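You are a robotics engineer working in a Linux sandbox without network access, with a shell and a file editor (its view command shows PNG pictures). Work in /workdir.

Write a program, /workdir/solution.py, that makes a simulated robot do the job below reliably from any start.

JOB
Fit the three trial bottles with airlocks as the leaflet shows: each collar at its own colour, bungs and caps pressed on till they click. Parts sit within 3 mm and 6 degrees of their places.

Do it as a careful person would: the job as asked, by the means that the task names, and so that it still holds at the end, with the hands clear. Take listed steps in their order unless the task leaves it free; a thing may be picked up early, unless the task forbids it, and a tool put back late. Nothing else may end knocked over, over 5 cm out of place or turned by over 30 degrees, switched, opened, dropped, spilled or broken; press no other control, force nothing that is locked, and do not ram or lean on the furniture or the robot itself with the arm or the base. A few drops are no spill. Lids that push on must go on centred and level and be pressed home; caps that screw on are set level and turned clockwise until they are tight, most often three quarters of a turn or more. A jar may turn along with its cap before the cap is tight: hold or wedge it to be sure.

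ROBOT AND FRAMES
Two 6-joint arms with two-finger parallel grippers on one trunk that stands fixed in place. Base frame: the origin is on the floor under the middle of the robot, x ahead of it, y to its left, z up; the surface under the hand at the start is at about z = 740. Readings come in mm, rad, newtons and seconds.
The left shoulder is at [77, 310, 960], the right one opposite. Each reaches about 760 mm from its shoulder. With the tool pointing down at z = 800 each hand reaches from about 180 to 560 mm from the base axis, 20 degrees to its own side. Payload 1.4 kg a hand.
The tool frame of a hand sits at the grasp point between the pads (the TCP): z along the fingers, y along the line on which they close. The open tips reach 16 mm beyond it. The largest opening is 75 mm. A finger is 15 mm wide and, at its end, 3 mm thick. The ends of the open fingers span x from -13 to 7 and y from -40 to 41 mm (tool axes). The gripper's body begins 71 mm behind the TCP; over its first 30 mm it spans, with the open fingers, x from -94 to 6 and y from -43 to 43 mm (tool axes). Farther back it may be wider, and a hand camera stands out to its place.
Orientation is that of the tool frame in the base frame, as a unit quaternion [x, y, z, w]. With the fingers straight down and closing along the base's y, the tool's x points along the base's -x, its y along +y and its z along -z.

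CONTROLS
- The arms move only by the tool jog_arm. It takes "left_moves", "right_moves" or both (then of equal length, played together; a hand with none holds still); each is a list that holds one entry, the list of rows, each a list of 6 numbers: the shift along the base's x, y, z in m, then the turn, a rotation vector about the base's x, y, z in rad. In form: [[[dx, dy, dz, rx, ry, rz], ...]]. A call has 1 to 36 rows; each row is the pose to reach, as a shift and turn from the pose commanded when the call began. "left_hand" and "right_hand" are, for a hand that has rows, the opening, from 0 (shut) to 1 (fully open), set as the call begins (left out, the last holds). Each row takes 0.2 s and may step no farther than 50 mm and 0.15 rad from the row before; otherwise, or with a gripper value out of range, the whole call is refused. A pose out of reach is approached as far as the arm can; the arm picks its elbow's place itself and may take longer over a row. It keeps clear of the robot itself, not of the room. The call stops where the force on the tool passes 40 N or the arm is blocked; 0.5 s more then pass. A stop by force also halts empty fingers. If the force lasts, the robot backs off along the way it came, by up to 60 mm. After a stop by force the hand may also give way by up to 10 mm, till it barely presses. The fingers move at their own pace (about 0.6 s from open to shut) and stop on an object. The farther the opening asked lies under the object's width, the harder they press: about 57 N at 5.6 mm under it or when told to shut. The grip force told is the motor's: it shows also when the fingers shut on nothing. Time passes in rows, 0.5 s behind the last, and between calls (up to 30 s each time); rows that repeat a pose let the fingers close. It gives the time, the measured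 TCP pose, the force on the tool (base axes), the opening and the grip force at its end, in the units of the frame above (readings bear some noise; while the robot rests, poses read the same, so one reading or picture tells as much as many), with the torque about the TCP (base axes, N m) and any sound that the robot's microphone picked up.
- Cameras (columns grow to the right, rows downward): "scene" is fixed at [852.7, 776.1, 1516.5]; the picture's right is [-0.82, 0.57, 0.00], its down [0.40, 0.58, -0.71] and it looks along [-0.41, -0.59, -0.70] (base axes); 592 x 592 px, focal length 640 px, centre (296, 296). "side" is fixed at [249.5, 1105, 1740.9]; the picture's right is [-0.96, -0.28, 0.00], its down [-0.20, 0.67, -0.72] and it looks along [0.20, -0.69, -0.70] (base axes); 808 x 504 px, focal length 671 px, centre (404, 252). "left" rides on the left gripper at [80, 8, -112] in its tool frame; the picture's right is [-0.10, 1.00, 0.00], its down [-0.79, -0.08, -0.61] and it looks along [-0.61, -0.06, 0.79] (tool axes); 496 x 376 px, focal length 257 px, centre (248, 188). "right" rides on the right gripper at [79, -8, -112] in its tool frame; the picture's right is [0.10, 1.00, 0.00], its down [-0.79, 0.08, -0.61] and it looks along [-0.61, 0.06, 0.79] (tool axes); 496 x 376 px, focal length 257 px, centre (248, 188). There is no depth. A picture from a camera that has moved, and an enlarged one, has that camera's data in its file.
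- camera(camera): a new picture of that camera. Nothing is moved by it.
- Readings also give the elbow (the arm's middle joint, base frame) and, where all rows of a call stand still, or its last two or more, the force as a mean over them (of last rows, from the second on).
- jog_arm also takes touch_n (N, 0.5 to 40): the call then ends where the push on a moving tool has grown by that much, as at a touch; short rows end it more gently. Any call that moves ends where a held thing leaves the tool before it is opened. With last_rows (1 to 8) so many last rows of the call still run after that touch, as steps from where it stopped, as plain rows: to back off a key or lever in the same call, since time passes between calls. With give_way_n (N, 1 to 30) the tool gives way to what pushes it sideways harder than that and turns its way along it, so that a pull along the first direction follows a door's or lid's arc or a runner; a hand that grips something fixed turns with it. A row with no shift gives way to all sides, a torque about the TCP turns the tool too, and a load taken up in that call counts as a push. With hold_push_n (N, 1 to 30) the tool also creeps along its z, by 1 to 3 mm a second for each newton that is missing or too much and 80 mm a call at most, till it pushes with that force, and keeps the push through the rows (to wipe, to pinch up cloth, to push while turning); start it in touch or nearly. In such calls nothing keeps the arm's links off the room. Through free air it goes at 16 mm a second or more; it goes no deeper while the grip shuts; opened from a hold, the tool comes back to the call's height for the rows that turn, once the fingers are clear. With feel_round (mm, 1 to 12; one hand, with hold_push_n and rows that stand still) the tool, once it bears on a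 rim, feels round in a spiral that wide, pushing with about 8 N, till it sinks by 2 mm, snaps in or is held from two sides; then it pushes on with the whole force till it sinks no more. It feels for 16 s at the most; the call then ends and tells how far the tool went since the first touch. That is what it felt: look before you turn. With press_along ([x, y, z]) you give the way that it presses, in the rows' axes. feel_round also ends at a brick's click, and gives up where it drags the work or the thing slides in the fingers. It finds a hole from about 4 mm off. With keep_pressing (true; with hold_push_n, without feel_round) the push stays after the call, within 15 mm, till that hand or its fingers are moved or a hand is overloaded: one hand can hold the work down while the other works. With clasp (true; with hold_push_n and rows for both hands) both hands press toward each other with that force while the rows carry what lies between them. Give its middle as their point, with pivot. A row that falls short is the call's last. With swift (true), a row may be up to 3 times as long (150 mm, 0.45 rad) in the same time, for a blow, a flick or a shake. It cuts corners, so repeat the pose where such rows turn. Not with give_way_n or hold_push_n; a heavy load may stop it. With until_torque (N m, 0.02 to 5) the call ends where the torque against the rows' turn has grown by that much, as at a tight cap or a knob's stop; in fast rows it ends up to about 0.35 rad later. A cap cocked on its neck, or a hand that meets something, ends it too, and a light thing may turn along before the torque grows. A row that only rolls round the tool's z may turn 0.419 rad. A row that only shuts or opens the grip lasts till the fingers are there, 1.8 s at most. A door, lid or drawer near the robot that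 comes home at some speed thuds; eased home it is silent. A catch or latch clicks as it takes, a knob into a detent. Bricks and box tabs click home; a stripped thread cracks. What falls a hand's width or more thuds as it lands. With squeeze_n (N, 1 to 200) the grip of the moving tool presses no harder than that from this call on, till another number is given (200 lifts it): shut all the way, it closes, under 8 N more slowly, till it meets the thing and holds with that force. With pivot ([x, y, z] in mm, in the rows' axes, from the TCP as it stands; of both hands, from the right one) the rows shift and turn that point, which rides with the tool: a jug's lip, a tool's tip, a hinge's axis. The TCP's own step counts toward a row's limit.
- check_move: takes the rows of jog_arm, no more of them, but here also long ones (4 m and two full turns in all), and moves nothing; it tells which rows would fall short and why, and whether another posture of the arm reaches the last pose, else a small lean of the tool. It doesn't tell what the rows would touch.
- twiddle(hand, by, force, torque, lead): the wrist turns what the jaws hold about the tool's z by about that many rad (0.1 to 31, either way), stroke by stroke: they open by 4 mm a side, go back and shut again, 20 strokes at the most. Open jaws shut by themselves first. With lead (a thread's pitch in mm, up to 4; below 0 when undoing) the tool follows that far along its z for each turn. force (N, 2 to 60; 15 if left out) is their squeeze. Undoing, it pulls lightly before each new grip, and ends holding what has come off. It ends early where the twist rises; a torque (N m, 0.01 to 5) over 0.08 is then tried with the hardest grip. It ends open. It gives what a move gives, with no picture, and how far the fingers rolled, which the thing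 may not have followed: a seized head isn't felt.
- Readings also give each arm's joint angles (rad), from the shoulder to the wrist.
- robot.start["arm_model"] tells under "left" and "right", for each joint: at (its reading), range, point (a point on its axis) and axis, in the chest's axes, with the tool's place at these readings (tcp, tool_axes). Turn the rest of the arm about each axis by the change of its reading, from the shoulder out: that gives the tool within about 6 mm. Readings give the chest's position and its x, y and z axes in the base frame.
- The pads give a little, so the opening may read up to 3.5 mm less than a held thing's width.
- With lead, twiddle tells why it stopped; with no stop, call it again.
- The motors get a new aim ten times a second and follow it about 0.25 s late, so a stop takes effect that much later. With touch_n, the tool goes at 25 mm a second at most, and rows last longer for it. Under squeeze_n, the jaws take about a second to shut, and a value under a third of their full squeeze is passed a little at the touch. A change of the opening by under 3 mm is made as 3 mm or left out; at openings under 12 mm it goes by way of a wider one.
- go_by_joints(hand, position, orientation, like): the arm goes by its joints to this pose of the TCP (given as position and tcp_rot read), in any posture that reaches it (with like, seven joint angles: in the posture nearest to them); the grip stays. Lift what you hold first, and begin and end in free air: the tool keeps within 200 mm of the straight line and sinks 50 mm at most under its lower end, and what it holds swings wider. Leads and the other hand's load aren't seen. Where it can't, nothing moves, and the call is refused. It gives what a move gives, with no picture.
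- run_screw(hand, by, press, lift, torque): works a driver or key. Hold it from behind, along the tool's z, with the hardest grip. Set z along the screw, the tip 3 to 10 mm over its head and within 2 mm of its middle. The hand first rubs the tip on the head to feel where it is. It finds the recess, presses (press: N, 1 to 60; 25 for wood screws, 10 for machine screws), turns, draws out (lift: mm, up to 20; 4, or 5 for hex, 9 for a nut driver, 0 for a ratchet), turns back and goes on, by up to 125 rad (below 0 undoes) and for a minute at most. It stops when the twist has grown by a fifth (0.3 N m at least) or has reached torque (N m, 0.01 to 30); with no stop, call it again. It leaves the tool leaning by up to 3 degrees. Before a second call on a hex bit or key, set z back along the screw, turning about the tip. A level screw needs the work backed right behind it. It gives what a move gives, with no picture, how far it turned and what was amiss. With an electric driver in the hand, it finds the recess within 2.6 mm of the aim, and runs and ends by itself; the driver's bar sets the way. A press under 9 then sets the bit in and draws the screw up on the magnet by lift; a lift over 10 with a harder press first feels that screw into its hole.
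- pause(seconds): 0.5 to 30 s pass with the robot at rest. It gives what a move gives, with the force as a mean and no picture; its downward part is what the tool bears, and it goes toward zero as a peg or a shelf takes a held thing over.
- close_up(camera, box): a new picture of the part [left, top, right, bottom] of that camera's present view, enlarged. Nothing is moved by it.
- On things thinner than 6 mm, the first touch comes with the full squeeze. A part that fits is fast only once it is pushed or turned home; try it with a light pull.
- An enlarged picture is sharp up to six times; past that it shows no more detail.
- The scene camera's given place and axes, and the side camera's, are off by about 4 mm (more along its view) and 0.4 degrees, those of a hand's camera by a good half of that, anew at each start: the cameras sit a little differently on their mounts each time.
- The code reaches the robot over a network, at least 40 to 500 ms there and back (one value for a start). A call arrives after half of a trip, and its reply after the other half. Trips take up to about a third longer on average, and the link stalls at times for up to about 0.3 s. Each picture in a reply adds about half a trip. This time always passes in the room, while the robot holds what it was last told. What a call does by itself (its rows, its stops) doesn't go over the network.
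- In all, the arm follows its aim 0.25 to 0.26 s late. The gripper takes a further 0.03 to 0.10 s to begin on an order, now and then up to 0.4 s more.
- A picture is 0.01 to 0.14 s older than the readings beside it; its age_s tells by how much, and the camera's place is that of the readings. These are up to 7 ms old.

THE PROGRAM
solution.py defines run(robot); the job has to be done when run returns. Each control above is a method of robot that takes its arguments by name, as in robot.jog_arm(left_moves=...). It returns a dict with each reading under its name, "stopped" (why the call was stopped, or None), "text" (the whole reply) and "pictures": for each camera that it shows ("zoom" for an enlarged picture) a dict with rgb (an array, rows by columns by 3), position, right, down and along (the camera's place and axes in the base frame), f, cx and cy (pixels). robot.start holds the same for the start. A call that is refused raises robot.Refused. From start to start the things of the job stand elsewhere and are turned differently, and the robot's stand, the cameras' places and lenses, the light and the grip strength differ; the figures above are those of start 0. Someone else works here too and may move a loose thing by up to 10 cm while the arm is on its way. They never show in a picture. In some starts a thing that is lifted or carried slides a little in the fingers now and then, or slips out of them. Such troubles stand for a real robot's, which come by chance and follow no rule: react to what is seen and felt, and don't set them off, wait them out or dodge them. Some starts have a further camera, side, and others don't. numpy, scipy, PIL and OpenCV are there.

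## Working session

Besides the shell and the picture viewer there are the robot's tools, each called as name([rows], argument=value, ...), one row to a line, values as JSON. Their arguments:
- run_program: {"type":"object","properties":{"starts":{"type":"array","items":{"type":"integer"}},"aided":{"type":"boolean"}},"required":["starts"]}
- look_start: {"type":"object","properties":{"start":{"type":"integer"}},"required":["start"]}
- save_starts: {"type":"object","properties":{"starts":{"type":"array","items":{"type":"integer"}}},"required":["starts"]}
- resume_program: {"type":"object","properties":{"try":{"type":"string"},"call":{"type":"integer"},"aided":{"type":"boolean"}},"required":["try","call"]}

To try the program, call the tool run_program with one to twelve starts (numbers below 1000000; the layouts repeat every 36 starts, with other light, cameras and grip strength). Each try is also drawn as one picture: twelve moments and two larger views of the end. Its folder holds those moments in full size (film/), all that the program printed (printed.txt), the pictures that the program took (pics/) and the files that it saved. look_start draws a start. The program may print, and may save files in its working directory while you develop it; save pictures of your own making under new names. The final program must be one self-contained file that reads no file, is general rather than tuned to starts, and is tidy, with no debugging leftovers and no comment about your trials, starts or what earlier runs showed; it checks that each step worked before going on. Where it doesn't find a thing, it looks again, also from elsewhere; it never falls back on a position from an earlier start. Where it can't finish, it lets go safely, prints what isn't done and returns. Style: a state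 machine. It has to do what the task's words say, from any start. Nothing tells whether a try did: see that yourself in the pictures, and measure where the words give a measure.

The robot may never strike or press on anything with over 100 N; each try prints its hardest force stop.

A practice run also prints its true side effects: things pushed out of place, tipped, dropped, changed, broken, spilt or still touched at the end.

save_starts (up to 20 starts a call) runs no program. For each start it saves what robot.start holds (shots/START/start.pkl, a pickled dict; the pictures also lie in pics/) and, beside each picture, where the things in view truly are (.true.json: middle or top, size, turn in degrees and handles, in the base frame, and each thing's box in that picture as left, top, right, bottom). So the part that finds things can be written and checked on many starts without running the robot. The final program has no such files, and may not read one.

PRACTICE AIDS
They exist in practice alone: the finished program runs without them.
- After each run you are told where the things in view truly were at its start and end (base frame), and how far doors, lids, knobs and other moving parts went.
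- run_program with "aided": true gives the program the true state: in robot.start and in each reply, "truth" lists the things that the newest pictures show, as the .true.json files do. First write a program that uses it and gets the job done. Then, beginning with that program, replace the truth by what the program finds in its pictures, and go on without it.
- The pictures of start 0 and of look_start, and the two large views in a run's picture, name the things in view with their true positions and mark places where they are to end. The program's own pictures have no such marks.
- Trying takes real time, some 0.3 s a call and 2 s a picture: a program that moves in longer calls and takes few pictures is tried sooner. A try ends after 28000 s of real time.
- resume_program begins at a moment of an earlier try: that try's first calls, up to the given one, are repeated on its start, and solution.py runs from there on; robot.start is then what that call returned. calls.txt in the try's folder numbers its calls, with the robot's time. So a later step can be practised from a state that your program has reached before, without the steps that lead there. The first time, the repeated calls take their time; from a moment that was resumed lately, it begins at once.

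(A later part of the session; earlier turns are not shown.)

View /workdir/tmp/m.jpg

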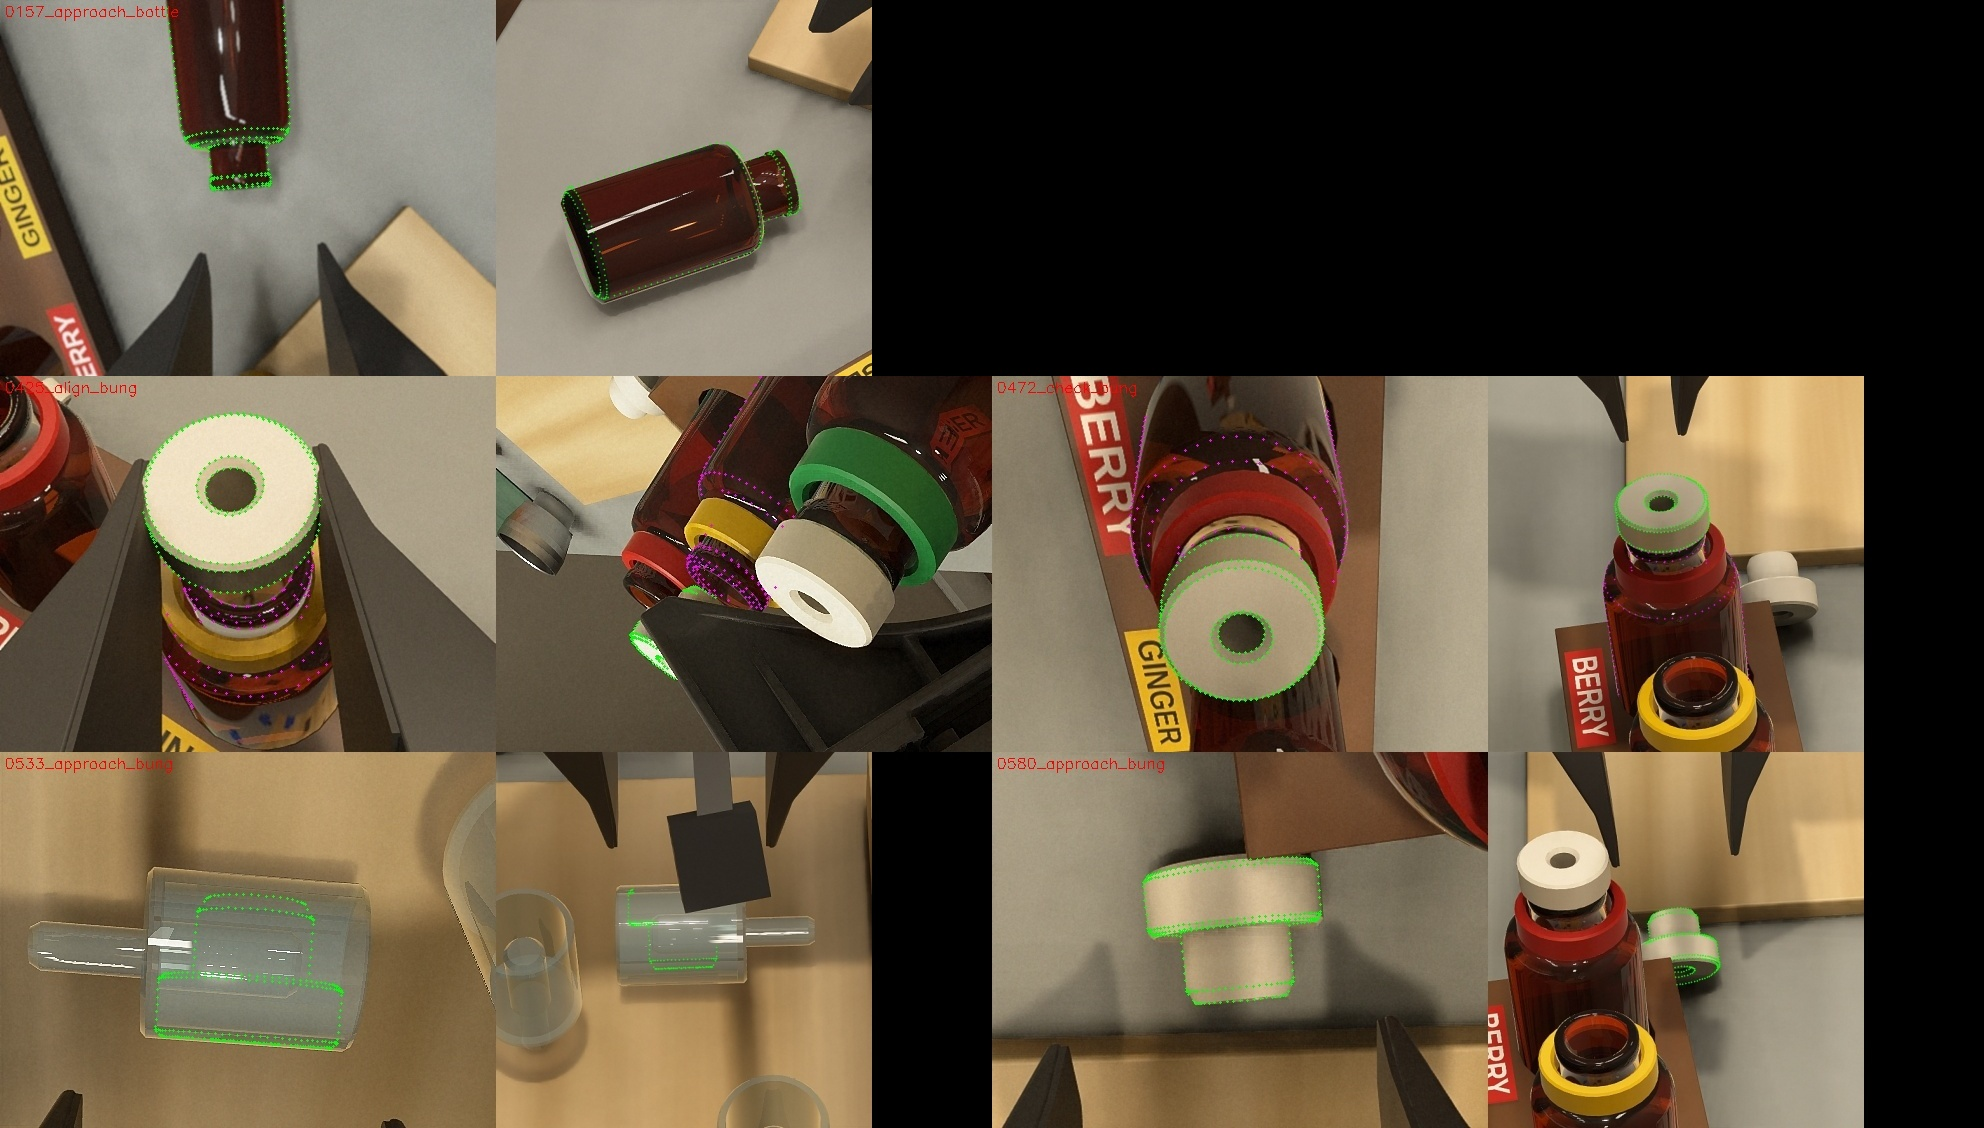

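```bash
cd /workdir; wc -l src/*; cat src/00_head* src/10_geometry* src/20_shapes*
```

```text
    20 src/00_head.py
   325 src/10_geometry.py
   130 src/20_shapes.py
   249 src/30_vision.py
   300 src/40_robot.py
   263 src/50_finding.py
    61 src/55_bench.py
    93 src/60_planning.py
   202 src/65_grasping.py
   175 src/70_rig.py
   127 src/75_looking.py
   278 src/80_job.py
  2223 total
"""Fit three trial bottles with airlocks, in the order that the leaflet shows.

Lengths are in mm and angles in rad. A pose is a 4x4 matrix. The world frame is the robot's
base frame, pinned to the bottle stand: both arms are calibrated against the stand.
"""
import itertools
from dataclasses import dataclass
from functools import cache, cached_property

import cv2
import numpy as np
from scipy.linalg import block_diag
from scipy.optimize import least_squares
from scipy.sparse.csgraph import dijkstra
from scipy.spatial import ConvexHull
from scipy.spatial.distance import cdist
from scipy.spatial.transform import Rotation

DEG = np.pi / 180
EX, EY, UP = np.eye(3)
# ---------------------------------------------------------------------------------------------
# Geometry
# ---------------------------------------------------------------------------------------------

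def norm(v):
    return np.linalg.norm(v, axis=-1)


def unit(v):
    return v / (norm(v)[..., None] + 1e-12)


def angle_between(a, b):
    return np.arccos(np.clip(np.dot(a, b), -1, 1))


def shift(p):
    """The pose(s) that only translate by p."""
    p = np.asarray(p, float)
    pose = np.tile(np.eye(4), p.shape[:-1] + (1, 1))
    pose[..., :3, 3] = p
    return pose


def turn(axis, angle=1.0):
    """The pose(s) that only turn, by the rotation vector axis * angle."""
    vector = np.asarray(angle, float)[..., None] * axis
    pose = shift(np.zeros_like(vector))
    matrices = Rotation.from_rotvec(vector.reshape(-1, 3)).as_matrix()
    pose[..., :3, :3] = matrices.reshape(vector.shape + (3,))
    return pose


def inverse(pose):
    return np.linalg.inv(pose)


def apply(pose, points):
    """Points carried by a pose; n points and m poses give m x n points."""
    points = np.asarray(points, float)
    moved = np.atleast_2d(points) @ np.swapaxes(pose[..., :3, :3], -1, -2) + pose[..., None, :3, 3]
    return moved[..., 0, :] if points.ndim == 1 else moved


def nudge(pose, twist):
    """A pose shifted by twist[:3] and turned about its own origin by twist[3:] (world axes)."""
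    moved = turn(np.asarray(twist[3:], float)) @ pose
    moved[:3, 3] = pose[:3, 3] + twist[:3]
    return moved


def twist_between(start, end):
    rotation = Rotation.from_matrix(end[:3, :3] @ start[:3, :3].T).as_rotvec()
    return np.r_[end[:3, 3] - start[:3, 3], rotation]


def leaning(place, heading=0.0, tilt=0.0):
    """The pose at a place whose z axis leans by tilt towards a compass heading."""
    return shift(place) @ turn(UP, heading) @ turn(EY, tilt)


def grid(xs, ys, zs):
    return np.array(list(itertools.product(xs, ys, zs)), float)


def line_points(start, end, step):
    count = max(2, int(norm(end - start) / step))
    share = (np.arange(count)[:, None] + 0.5) / count
    return start + share * (end - start), np.tile(unit(end - start), (count, 1))


def circle_points(centre, radius, step):
    count = max(12, int(2 * np.pi * radius / step))
    angle = (np.arange(count) + 0.3) * 2 * np.pi / count
    cos, sin = np.cos(angle), np.sin(angle)
    return centre + radius * np.c_[cos, sin, 0 * cos], np.c_[-sin, cos, 0 * cos]


def rectangle_points(centre, half_x, half_y, step):
    corners = centre + np.array([(-1, -1, 0), (1, -1, 0), (1, 1, 0), (-1, 1, 0)]) * [half_x, half_y, 0]
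    return joined(line_points(corners[i - 1], corners[i], step) for i in range(4))


def joined(pieces):
    """One (points, tangents) pair from a list of them."""
    pieces = list(pieces) + [(np.zeros((0, 3)), np.zeros((0, 3)))]
    return np.vstack([p[0] for p in pieces]), np.vstack([p[1] for p in pieces])


class Lathe:
    """A solid of revolution. Its (radius, height) profile runs outwards along the bottom first."""

    def __init__(self, profile, translucent=False, crease=25 * DEG):
        self.start = np.array(profile, float)
        self.height = self.start[:, 1].max()
        self.start[:, 1] -= self.height / 2
        self.end = np.roll(self.start, -1, axis=0)
        self.normal = unit((self.end - self.start)[:, ::-1] * [1, -1])
        self.level = (self.normal * self.start).sum(1)
        self.radius = self.start[:, 0].max()
        self.bound = norm(self.start).max()
        self.step = max(self.bound / 25, 1.0)
        self.corners = np.vstack([circle_points(height * UP, self.radius, 4)[0]
                                  for height in (-self.height / 2, self.height / 2)])
        self.translucent, self.crease = translucent, crease

    def edges(self, eye, step):
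        """Points and tangents of the creases and contours that show from a point of view."""
        pieces = []
        reach, bearing = np.hypot(eye[0], eye[1]), np.arctan2(eye[1], eye[0])
        for i, (radius, height) in enumerate(self.start):
            if radius > 0:
                points, tangents = circle_points(height * UP, radius, step)
                seen_from = np.c_[points[:, :2] @ eye[:2] / radius, np.full(len(points), eye[2])]
                before, after = (seen_from @ self.normal[k] > self.level[k] for k in (i - 1, i))
                sharp = angle_between(self.normal[i - 1], self.normal[i]) > self.crease
                shows = (before != after) | (sharp & (before | self.translucent))
                pieces.append((points[shows], tangents[shows]))
            outward, upward = self.normal[i]
            grazing = (self.level[i] - upward * eye[2]) / (outward * reach + 1e-9)
            wall = radius > 0 and norm(self.end[i] - self.start[i]) > step / 2
            if wall and abs(grazing) < 1 and (outward > 0 or not self.translucent):
                for side in (-1, 1):
                    spin = turn(UP, bearing + side * np.arccos(grazing))[:3, [0, 2]]
                    pieces.append(line_points(spin @ self.start[i], spin @ self.end[i], step))
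        points, tangents = joined(pieces)
        shows = ~self.hides(points, eye)
        return points[shows], tangents[shows]

    def hides(self, points, eye):
        """Whether the solid stands between each point and the eye."""
        hidden = np.zeros(len(points), bool)
        if self.translucent:
            return hidden
        ray = unit(eye - points)
        outward, upward = self.normal.T
        base, slope = self.level - upward * points[:, 2:], -upward * ray[:, 2:]
        flat, flat_ray = points[:, None, :2], ray[:, None, :2]
        a = outward ** 2 * (flat_ray ** 2).sum(2) - slope ** 2 + 1e-12
        b = outward ** 2 * (flat * flat_ray).sum(2) - base * slope
        c = outward ** 2 * (flat ** 2).sum(2) - base ** 2
        root = np.sqrt(np.maximum(b * b - a * c, 0))
        for far in ((-b + root) / a, (-b - root) / a):
            hit = points[:, None] + far[..., None] * ray[:, None]
            hit = np.dstack([norm(hit[..., :2]), hit[..., 2]])
            detour = norm(hit - self.start) + norm(hit - self.end) - norm(self.end - self.start)
            hidden |= ((detour < 1e-3) & (far > 0.7) & (far < norm(eye - points)[:, None])).any(1)
        return hidden

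    @cached_property
    def distance_map(self):
        """Signed distance to the profile on a grid of 0.25 mm, with 20 mm of border."""
        outline = (self.start + [0, self.height / 2 + 20]) * 4 - 0.5
        size = (int(self.height + 40) * 4, int(self.radius + 20) * 4)
        inside = cv2.fillPoly(np.zeros(size, np.uint8), [np.int32(outline * 16)], 1, shift=4)
        return (cv2.distanceTransform(1 - inside, cv2.DIST_L2, 0)
                - cv2.distanceTransform(inside, cv2.DIST_L2, 0)) / 4

    def distance(self, points):
        rows, columns = self.distance_map.shape
        column, row = norm(points[..., :2]) * 4, (points[..., 2] + self.height / 2 + 20) * 4
        near_column, near_row = np.clip(column, 0, columns - 1), np.clip(row, 0, rows - 1)
        return (self.distance_map[near_row.astype(int), near_column.astype(int)]
                + np.hypot(column - near_column, row - near_row) / 4)

    @cached_property
    def fill(self):
        """A few points spread over the surface."""
        points = self.surface(self.bound / 8)
        return points[np.linspace(0, len(points) - 1, 40).astype(int)]

    def surface(self, step):
        """Points spread over the surface."""
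        rings = [point for start, end in zip(self.start, self.end)
                 for point in np.linspace(start, end, int(norm(end - start) / step) + 1, False)]
        return np.vstack([circle_points(height * UP, radius, step)[0] for radius, height in rings])


class Squashed:
    """A soft solid, flattened along a direction to a share of its width."""

    def __init__(self, shape, direction, share):
        self.shape, self.matrix = shape, np.eye(3) - (1 - share) * np.outer(direction, direction)
        self.bound, self.step, self.corners = shape.bound, shape.step, shape.corners

    def edges(self, eye, step):
        points, tangents = self.shape.edges(eye @ inverse(self.matrix), step)
        return points @ self.matrix, unit(tangents @ self.matrix)

    def hides(self, points, eye):
        return self.shape.hides(points @ inverse(self.matrix), eye @ inverse(self.matrix))


class Stack:
    """Things that move as one solid."""

    def __init__(self, things):
        self.things, self.corners = things, np.vstack([thing.corners for thing in things])
        self.bound, self.step = norm(self.corners).max(), min(thing.shape.step for thing in things)

    def edges(self, eye, step):
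        pieces = [thing.edges(eye, step * thing.shape.step / self.step) for thing in self.things]
        for i, other in itertools.permutations(range(len(pieces)), 2):
            shows = ~self.things[other].hides(pieces[i][0], eye)
            pieces[i] = pieces[i][0][shows], pieces[i][1][shows]
        return joined(pieces)

    def hides(self, points, eye):
        return np.any([thing.hides(points, eye) for thing in self.things], axis=0)


class Block:
    """A convex solid, with markings (a function of the step that gives their edges) on top."""

    def __init__(self, corners, markings=None):
        self.corners = np.array(corners, float)
        hull = ConvexHull(self.corners)
        self.planes = np.unique(hull.equations.round(5), axis=0)
        self.bound = norm(self.corners).max()
        self.step = self.bound / 35
        self.markings = markings
        self.creases = []
        for i, face in enumerate(hull.simplices):
            for k, j in enumerate(hull.neighbors[i]):
                if i < j and hull.equations[i, :3] @ hull.equations[j, :3] < 0.99:
                    self.creases.append((self.corners[np.delete(face, k)], hull.equations[[i, j]]))

    def edges(self, eye, step):
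        pieces = [line_points(*ends, step) for ends, faces in self.creases
                  if (faces[:, :3] @ eye + faces[:, 3] > 0).any()]
        return joined(pieces + (self.markings(step) if self.markings else []))

    def hides(self, points, eye):
        start = points @ self.planes[:, :3].T + self.planes[:, 3] + 0.05
        end = self.planes[:, :3] @ eye + self.planes[:, 3] + 0.05
        crossing = start / (start - end + 1e-12)
        enters = np.where(start > end, crossing, 0).max(1)
        leaves = np.where(start <= end, crossing, 1).min(1)
        return np.maximum(enters, 0) < np.minimum(leaves, 1)

    def distance(self, points):
        return (points @ self.planes[:, :3].T + self.planes[:, 3]).max(-1)


class Wire:
    """Edges alone, given as chains of points."""

    def __init__(self, chains):
        self.chains = [np.array(chain, float) for chain in chains]
        self.bound = norm(np.vstack(self.chains)).max()
        self.step = self.bound / 50

    def edges(self, eye, step):
        return joined(line_points(a, b, step) for chain in self.chains for a, b in zip(chain, chain[1:]))


class Balls:
    """A solid made of balls, each given as (x, y, z, radius)."""

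    def __init__(self, balls):
        self.centres, self.radii = balls[:, :3], balls[:, 3]
        self.bound = (norm(self.centres) + self.radii).max()
        self.corners = np.vstack([self.centres - balls[:, 3:], self.centres + balls[:, 3:]])

    def hides(self, points, eye):
        ray, towards = unit(points - eye), self.centres - eye
        along = ray @ towards.T
        return ((norm(towards) ** 2 - along ** 2 < self.radii ** 2) & (along > self.radii)
                & (along < norm(points - eye)[:, None])).any(1)

    def distance(self, points):
        return (cdist(points, self.centres) - self.radii).min(-1)


def box(xs, ys, zs, markings=None):
    return Block(grid(xs, ys, zs), markings)


@dataclass(eq=False)
class Thing:
    """A solid at a pose."""
    kind: str
    shape: object
    pose: np.ndarray
    score: float = 0.0

    @property
    def place(self):
        return self.pose[:3, 3]

    @property
    def axis(self):
        return self.pose[:3, 2]

    @property
    def corners(self):
        return apply(self.pose, self.shape.corners)

    def at(self, pose):
        return Thing(self.kind, self.shape, pose, self.score)

    def edges(self, eye, step):
        points, tangents = self.shape.edges(apply(inverse(self.pose), eye), step)
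        return apply(self.pose, points), tangents @ self.pose[:3, :3].T

    def hides(self, points, eye):
        local = inverse(self.pose)
        return self.shape.hides(apply(local, points), apply(local, eye))

    def distance(self, points):
        return self.shape.distance((points - self.place) @ self.pose[:3, :3])


def clearance(centres, radii, obstacles, enough=30.0):
    """For each set of balls, its least distance from the obstacles, counted up to `enough`."""
    flat, reach = centres.reshape(-1, 3), np.broadcast_to(radii, centres.shape[:-1]).ravel()
    gaps = np.full(len(flat), enough)
    lows, highs = (flat - reach[:, None] - enough).T, (flat + reach[:, None] + enough).T
    for thing in obstacles:
        corners, near = thing.corners, np.arange(len(flat))
        for k in (2, 1, 0):
            near = near[(lows[k, near] < corners[:, k].max()) & (highs[k, near] > corners[:, k].min())]
        if len(near):
            gaps[near] = np.minimum(gaps[near], thing.distance(flat[near]) - reach[near])
    return gaps.reshape(centres.shape[:-1]).min(-1, initial=enough)
# ---------------------------------------------------------------------------------------------
# The shapes of the parts, the furniture and the robot
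# ---------------------------------------------------------------------------------------------

TABLE_TOP = 740.0
WELLS = {"red": np.array([-84.0, 4, 15]), "yellow": np.array([0.0, 4, 15]),
         "green": np.array([84.0, 4, 15])}
LABELS = {colour: well - [0, 37.8, 0] for colour, well in WELLS.items()}


def stand_markings(step):
    return ([circle_points(well, 26.95, step) for well in WELLS.values()]
            + [rectangle_points(label, 28.15, 7.65, step) for label in LABELS.values()])


STAND = box((-128, 128), (-44, 44), (-15, 15), stand_markings)

BOTTLE = Lathe([(0, 0), (24, 0), (25.9, 2.3), (25.9, 71), (24.8, 76), (21.1, 79.1), (14.1, 80.2),
                (14.05, 94.4), (14.8, 95.1), (14.9, 98.9), (14.1, 100), (11.65, 100),
                (11.1, 98.9), (11, 80), (0, 80)])
COLLAR = Lathe([(15.6, 0), (21, 0), (21, 10.1), (20.2, 11), (16.75, 11), (15.55, 9.75)])
BUNG = Lathe([(4.75, 0), (9.1, 0), (10.65, 2.5), (10.7, 14), (16.2, 14), (17, 14.8), (17, 24),
              (16, 25), (6.3, 25), (4.8, 23.4)])
BODY = Lathe([(0, 0), (3.2, 0), (4.5, 1.6), (4.5, 21.2), (15.35, 21.2), (15.6, 22.2), (15.6, 62), (15.1, 63), (14, 63),
              (14, 23.5), (6.1, 23.5), (6.1, 50), (4.7, 51.9), (0, 51.9)], translucent=True, crease=40 * DEG)
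BELL = Lathe([(7.5, 0), (10.35, 0), (10.4, 24.3), (9.5, 25.5), (0, 25.5), (0, 23.5), (7.5, 23.5)])
CAP = Lathe([(16.5, 0), (19, 0), (18.95, 9.85), (18, 11), (0, 11), (0, 9), (16.5, 9)])


@dataclass
class Part:
    """A kind of part: how it looks and lies, where it is gripped, and how it is fitted."""
    shape: Lathe
    colour: str
    area: float          # of its colour in a picture, in square mm
    tilts: tuple         # at which it may be found, in degrees
    sure: float          # the edge match from which on it counts as seen
    bands: tuple         # to grip: (radius, from height, to height, heights of the grip, depths)
    base: str            # the part that it is fitted to
    rise: float          # of its middle over that part's
    depth: float         # from first entering to its seat
    rests: tuple = (0,)  # tilts at which it can be put down
    aim: float = 1.2     # how exactly it has to be held over its seat
    drop: float = 0.0    # the way that it falls into its seat
    near: float = 4.5    # how near to that it has to be to be let go
    clicks: bool = False
    fine: bool = False   # whether fitting it takes the other hand's camera too
    squeeze: float = 10  # in N, for carrying it


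FLAT = ((4, 7), (7, 10, 12, 13.5, 15))
PARTS = {
    "bottle": Part(BOTTLE, "amber", 2500, (0, 72, 92), 0.4,
                   ((25.9, 3, 71, (20, 38, 50, 62), (0,)), (14.9, 94, 100, (95,), (4, 9))),
                   "stand", 30, 20, rests=(0, 90), squeeze=30),
    **{f"{colour} collar": Part(COLLAR, colour, 600, (0, 25), 0.45, ((21, 0, 10.5, *FLAT),), "bottle", 35.5, 20)
       for colour in WELLS},
    "bung": Part(BUNG, "white", 300, (0, 62, 90, 180), 0.42, ((17, 14.5, 24.5, (19.5,), (3, 7, 10, 13)),),
                 "bottle", 50, 12.5, rests=(0, 62, 90), near=6, clicks=True),
    "body": Part(BODY, "clear", 1100, (0, 65, 90, 180), 0.28, ((15.9, 21, 63, (26, 40, 53), (3, 10)), (4.5, 2, 20, (7,), (9, 13))),
                 "bung", 22.3, 21.7, rests=(90,), fine=True),
    "bell": Part(BELL, "white", 300, (0, 90, 180), 0.42, ((10.4, 0, 24.5, (8, 14, 20, 22.5), (7, 11, 13.5)),),
                 "body", 10.1, 34.2, rests=(0, 90), drop=22, near=4, fine=True),
    "cap": Part(CAP, "blue", 1000, (0, 25, 180), 0.45, ((19, 0, 10.5, *FLAT),),
                "body", 28.9, 8.1, rests=(0, 90), aim=0.8, clicks=True, fine=True)}
LEAFLET_STEPS = [[(f"{colour} collar" if name == "collar" else name, colour) for colour in WELLS]
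                 for name in ("bottle", "collar", "bung", "body", "bell", "cap")]

LEFT_BOARD, RIGHT_BOARD = box((-125, 125), (-120, 120), (-5, 5)), box((-125, 125), (-110, 110), (-5, 5))
RACK = box((-25, 25), (-100, 100), (-15, 15))
RACK_ON_BOARD = shift([75, 0, 20])

LEAFLET_FACE = shift(2 * UP) @ turn(EY, -60 * DEG)


def leaflet_markings(step):
    lines = ([[(x, -203, 0), (x, 203, 0)] for x in (96, 184, 271)]
             + [[(8, y, 0), (271, y, 0)] for y in (-68, 68)])
    panel = rectangle_points(np.array([46, -137, 0]), 21, 62, step)
    return [line_points(*apply(LEAFLET_FACE, line), step) for line in lines] + [
        (apply(LEAFLET_FACE, panel[0]), panel[1] @ LEAFLET_FACE[:3, :3].T)]


LEAFLET = Block([corner for y in (-210, 210) for corner in (
    *apply(LEAFLET_FACE, [(0, y, 0), (297, y, 0)]), (0, y, 0), (150, y, 0))], leaflet_markings)

# The other kit's things, with their middles as seen from the foot of its orange ring.
OTHER_KIT = [(Lathe([(0, 0), (21, 0), (21, 14), (28, 26), (28, 50), (0, 50)]), (-86, 0, 25)),
             (Lathe([(18, 0), (29, 0), (29, 14), (18, 14)]), (0, 0, 7)),
             (Lathe([(0, 0), (42, 0), (42, 70), (28, 88), (28, 100), (0, 100)], True), (100, -10, 50)),
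             (Lathe([(0, 0), (21, 0), (21, 32), (0, 32)]), (190, 5, 16)),
             (Lathe([(0, 0), (30, 0), (30, 6), (9, 6), (9, 20), (0, 20)]), (279, -5, 10)),
             (box((-210, 210), (-200, 200), (0, 1)), (80, 245, 0)), (LEAFLET, (325, 255, 0))]

# A finger's outline in the tool's frame, as (x, z, thickness): its tip, then its root.
FINGER = ([(-7, 16, 2.7), (6.5, 16, 2.7), (-22, -2, 6), (-30, -12, 7.5), (6.5, -12, 7.5)],
          [(-30, -12, 7.5), (6.5, -12, 7.5), (-62, -38, 19), (-95, -55, 26), (6.5, -55, 26)])
FINGER_BLOCKS = {side: [Block([(x, side * y, z) for x, z, thick in piece for y in (0, thick)])
                        for piece in FINGER] for side in (-1, 1)}
OPEN_FINGERS = Wire([[(x, side * y, z) for x, y, z in chain] for side in (-1, 1) for chain in (
    [(6.4, 40.1, 12.05), (6.4, 44.35, -11.95), (6.4, 59.4, -47.95)],
    [(-9.3, 37.5, 10.05), (-20.5, 37.5, -3.95), (-31.6, 37.5, -21.95)],
    [(6.4, 38.2, 13.65), (6.4, 39.3, 13.65)])])
FINGER_BALLS = np.array([(x, radius, z, radius) for z, radius, xs in (
    (14.5, 1.5, (-6, -0.5, 4.7)), (10, 2, (-10, -3, 4.5)), (4, 2.6, (-14, -5, 4)),
    (-4, 3.4, (-20, -8.5, 3)), (-14, 4.8, (-28, -13, 1.5)), (-26, 7.2, (-38, -19, -0.5)),
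    (-40, 10.5, (-52, -28, -4)), (-54, 13, (-84, -58, -32, -6))) for x in xs])
HAND_BALLS = np.array([(x, y, -73, 18) for x in (-82, -57, -32, -7) for y in (-29, 0, 29)]
                      + [(-44, 0, z, 33) for z in (-105, -135, -165)]
                      + [(x, 0, -122, 12) for x in (5, 28, 51)], float)
CAMERA_BALL = np.array([86, 8, -122, 21.0])
WRIST_BALLS = np.array([(-45, 0, 0, 36), (-78, 0, 0, 36), (-40, 0, -45, 36), (0, 0, -74, 46)], float)
FOREARM_BALLS = np.array([(-60 * min(z / 60, 1), 0, z, 45) for z in (0, 50, 100, 150, 200)], float)
UPPER_ARM_BALLS = np.array([(0, 0, z, 50) for z in (0, 66, 132, 198)], float)
OPEN = 75.0


def region(kind, xs, ys, zs):
    """An upright box given by its bounds in the base frame."""
    middle = np.mean([xs, ys, zs], axis=1)
    return Thing(kind, box(*(np.array([xs, ys, zs]) - middle[:, None])), shift(middle))


TRUNK = [region("trunk", (-80, 176), (-430, 430), (818, 870)),
         region("trunk", (-85, -5), (-40, 40), (870, 1700)),
         region("trunk", (-10, 135), (230, 370), (870, 940)),
         region("trunk", (-10, 135), (-370, -230), (870, 940))]
TABLE = region("table", (100, 1100), (-700, 1400), (700, TABLE_TOP))
UNSURVEYED = [region("unknown", (150, 1100), (-700, 1400), (700, 865)),
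              region("unknown", (620, 1100), (-200, 1400), (700, 1150))]
```

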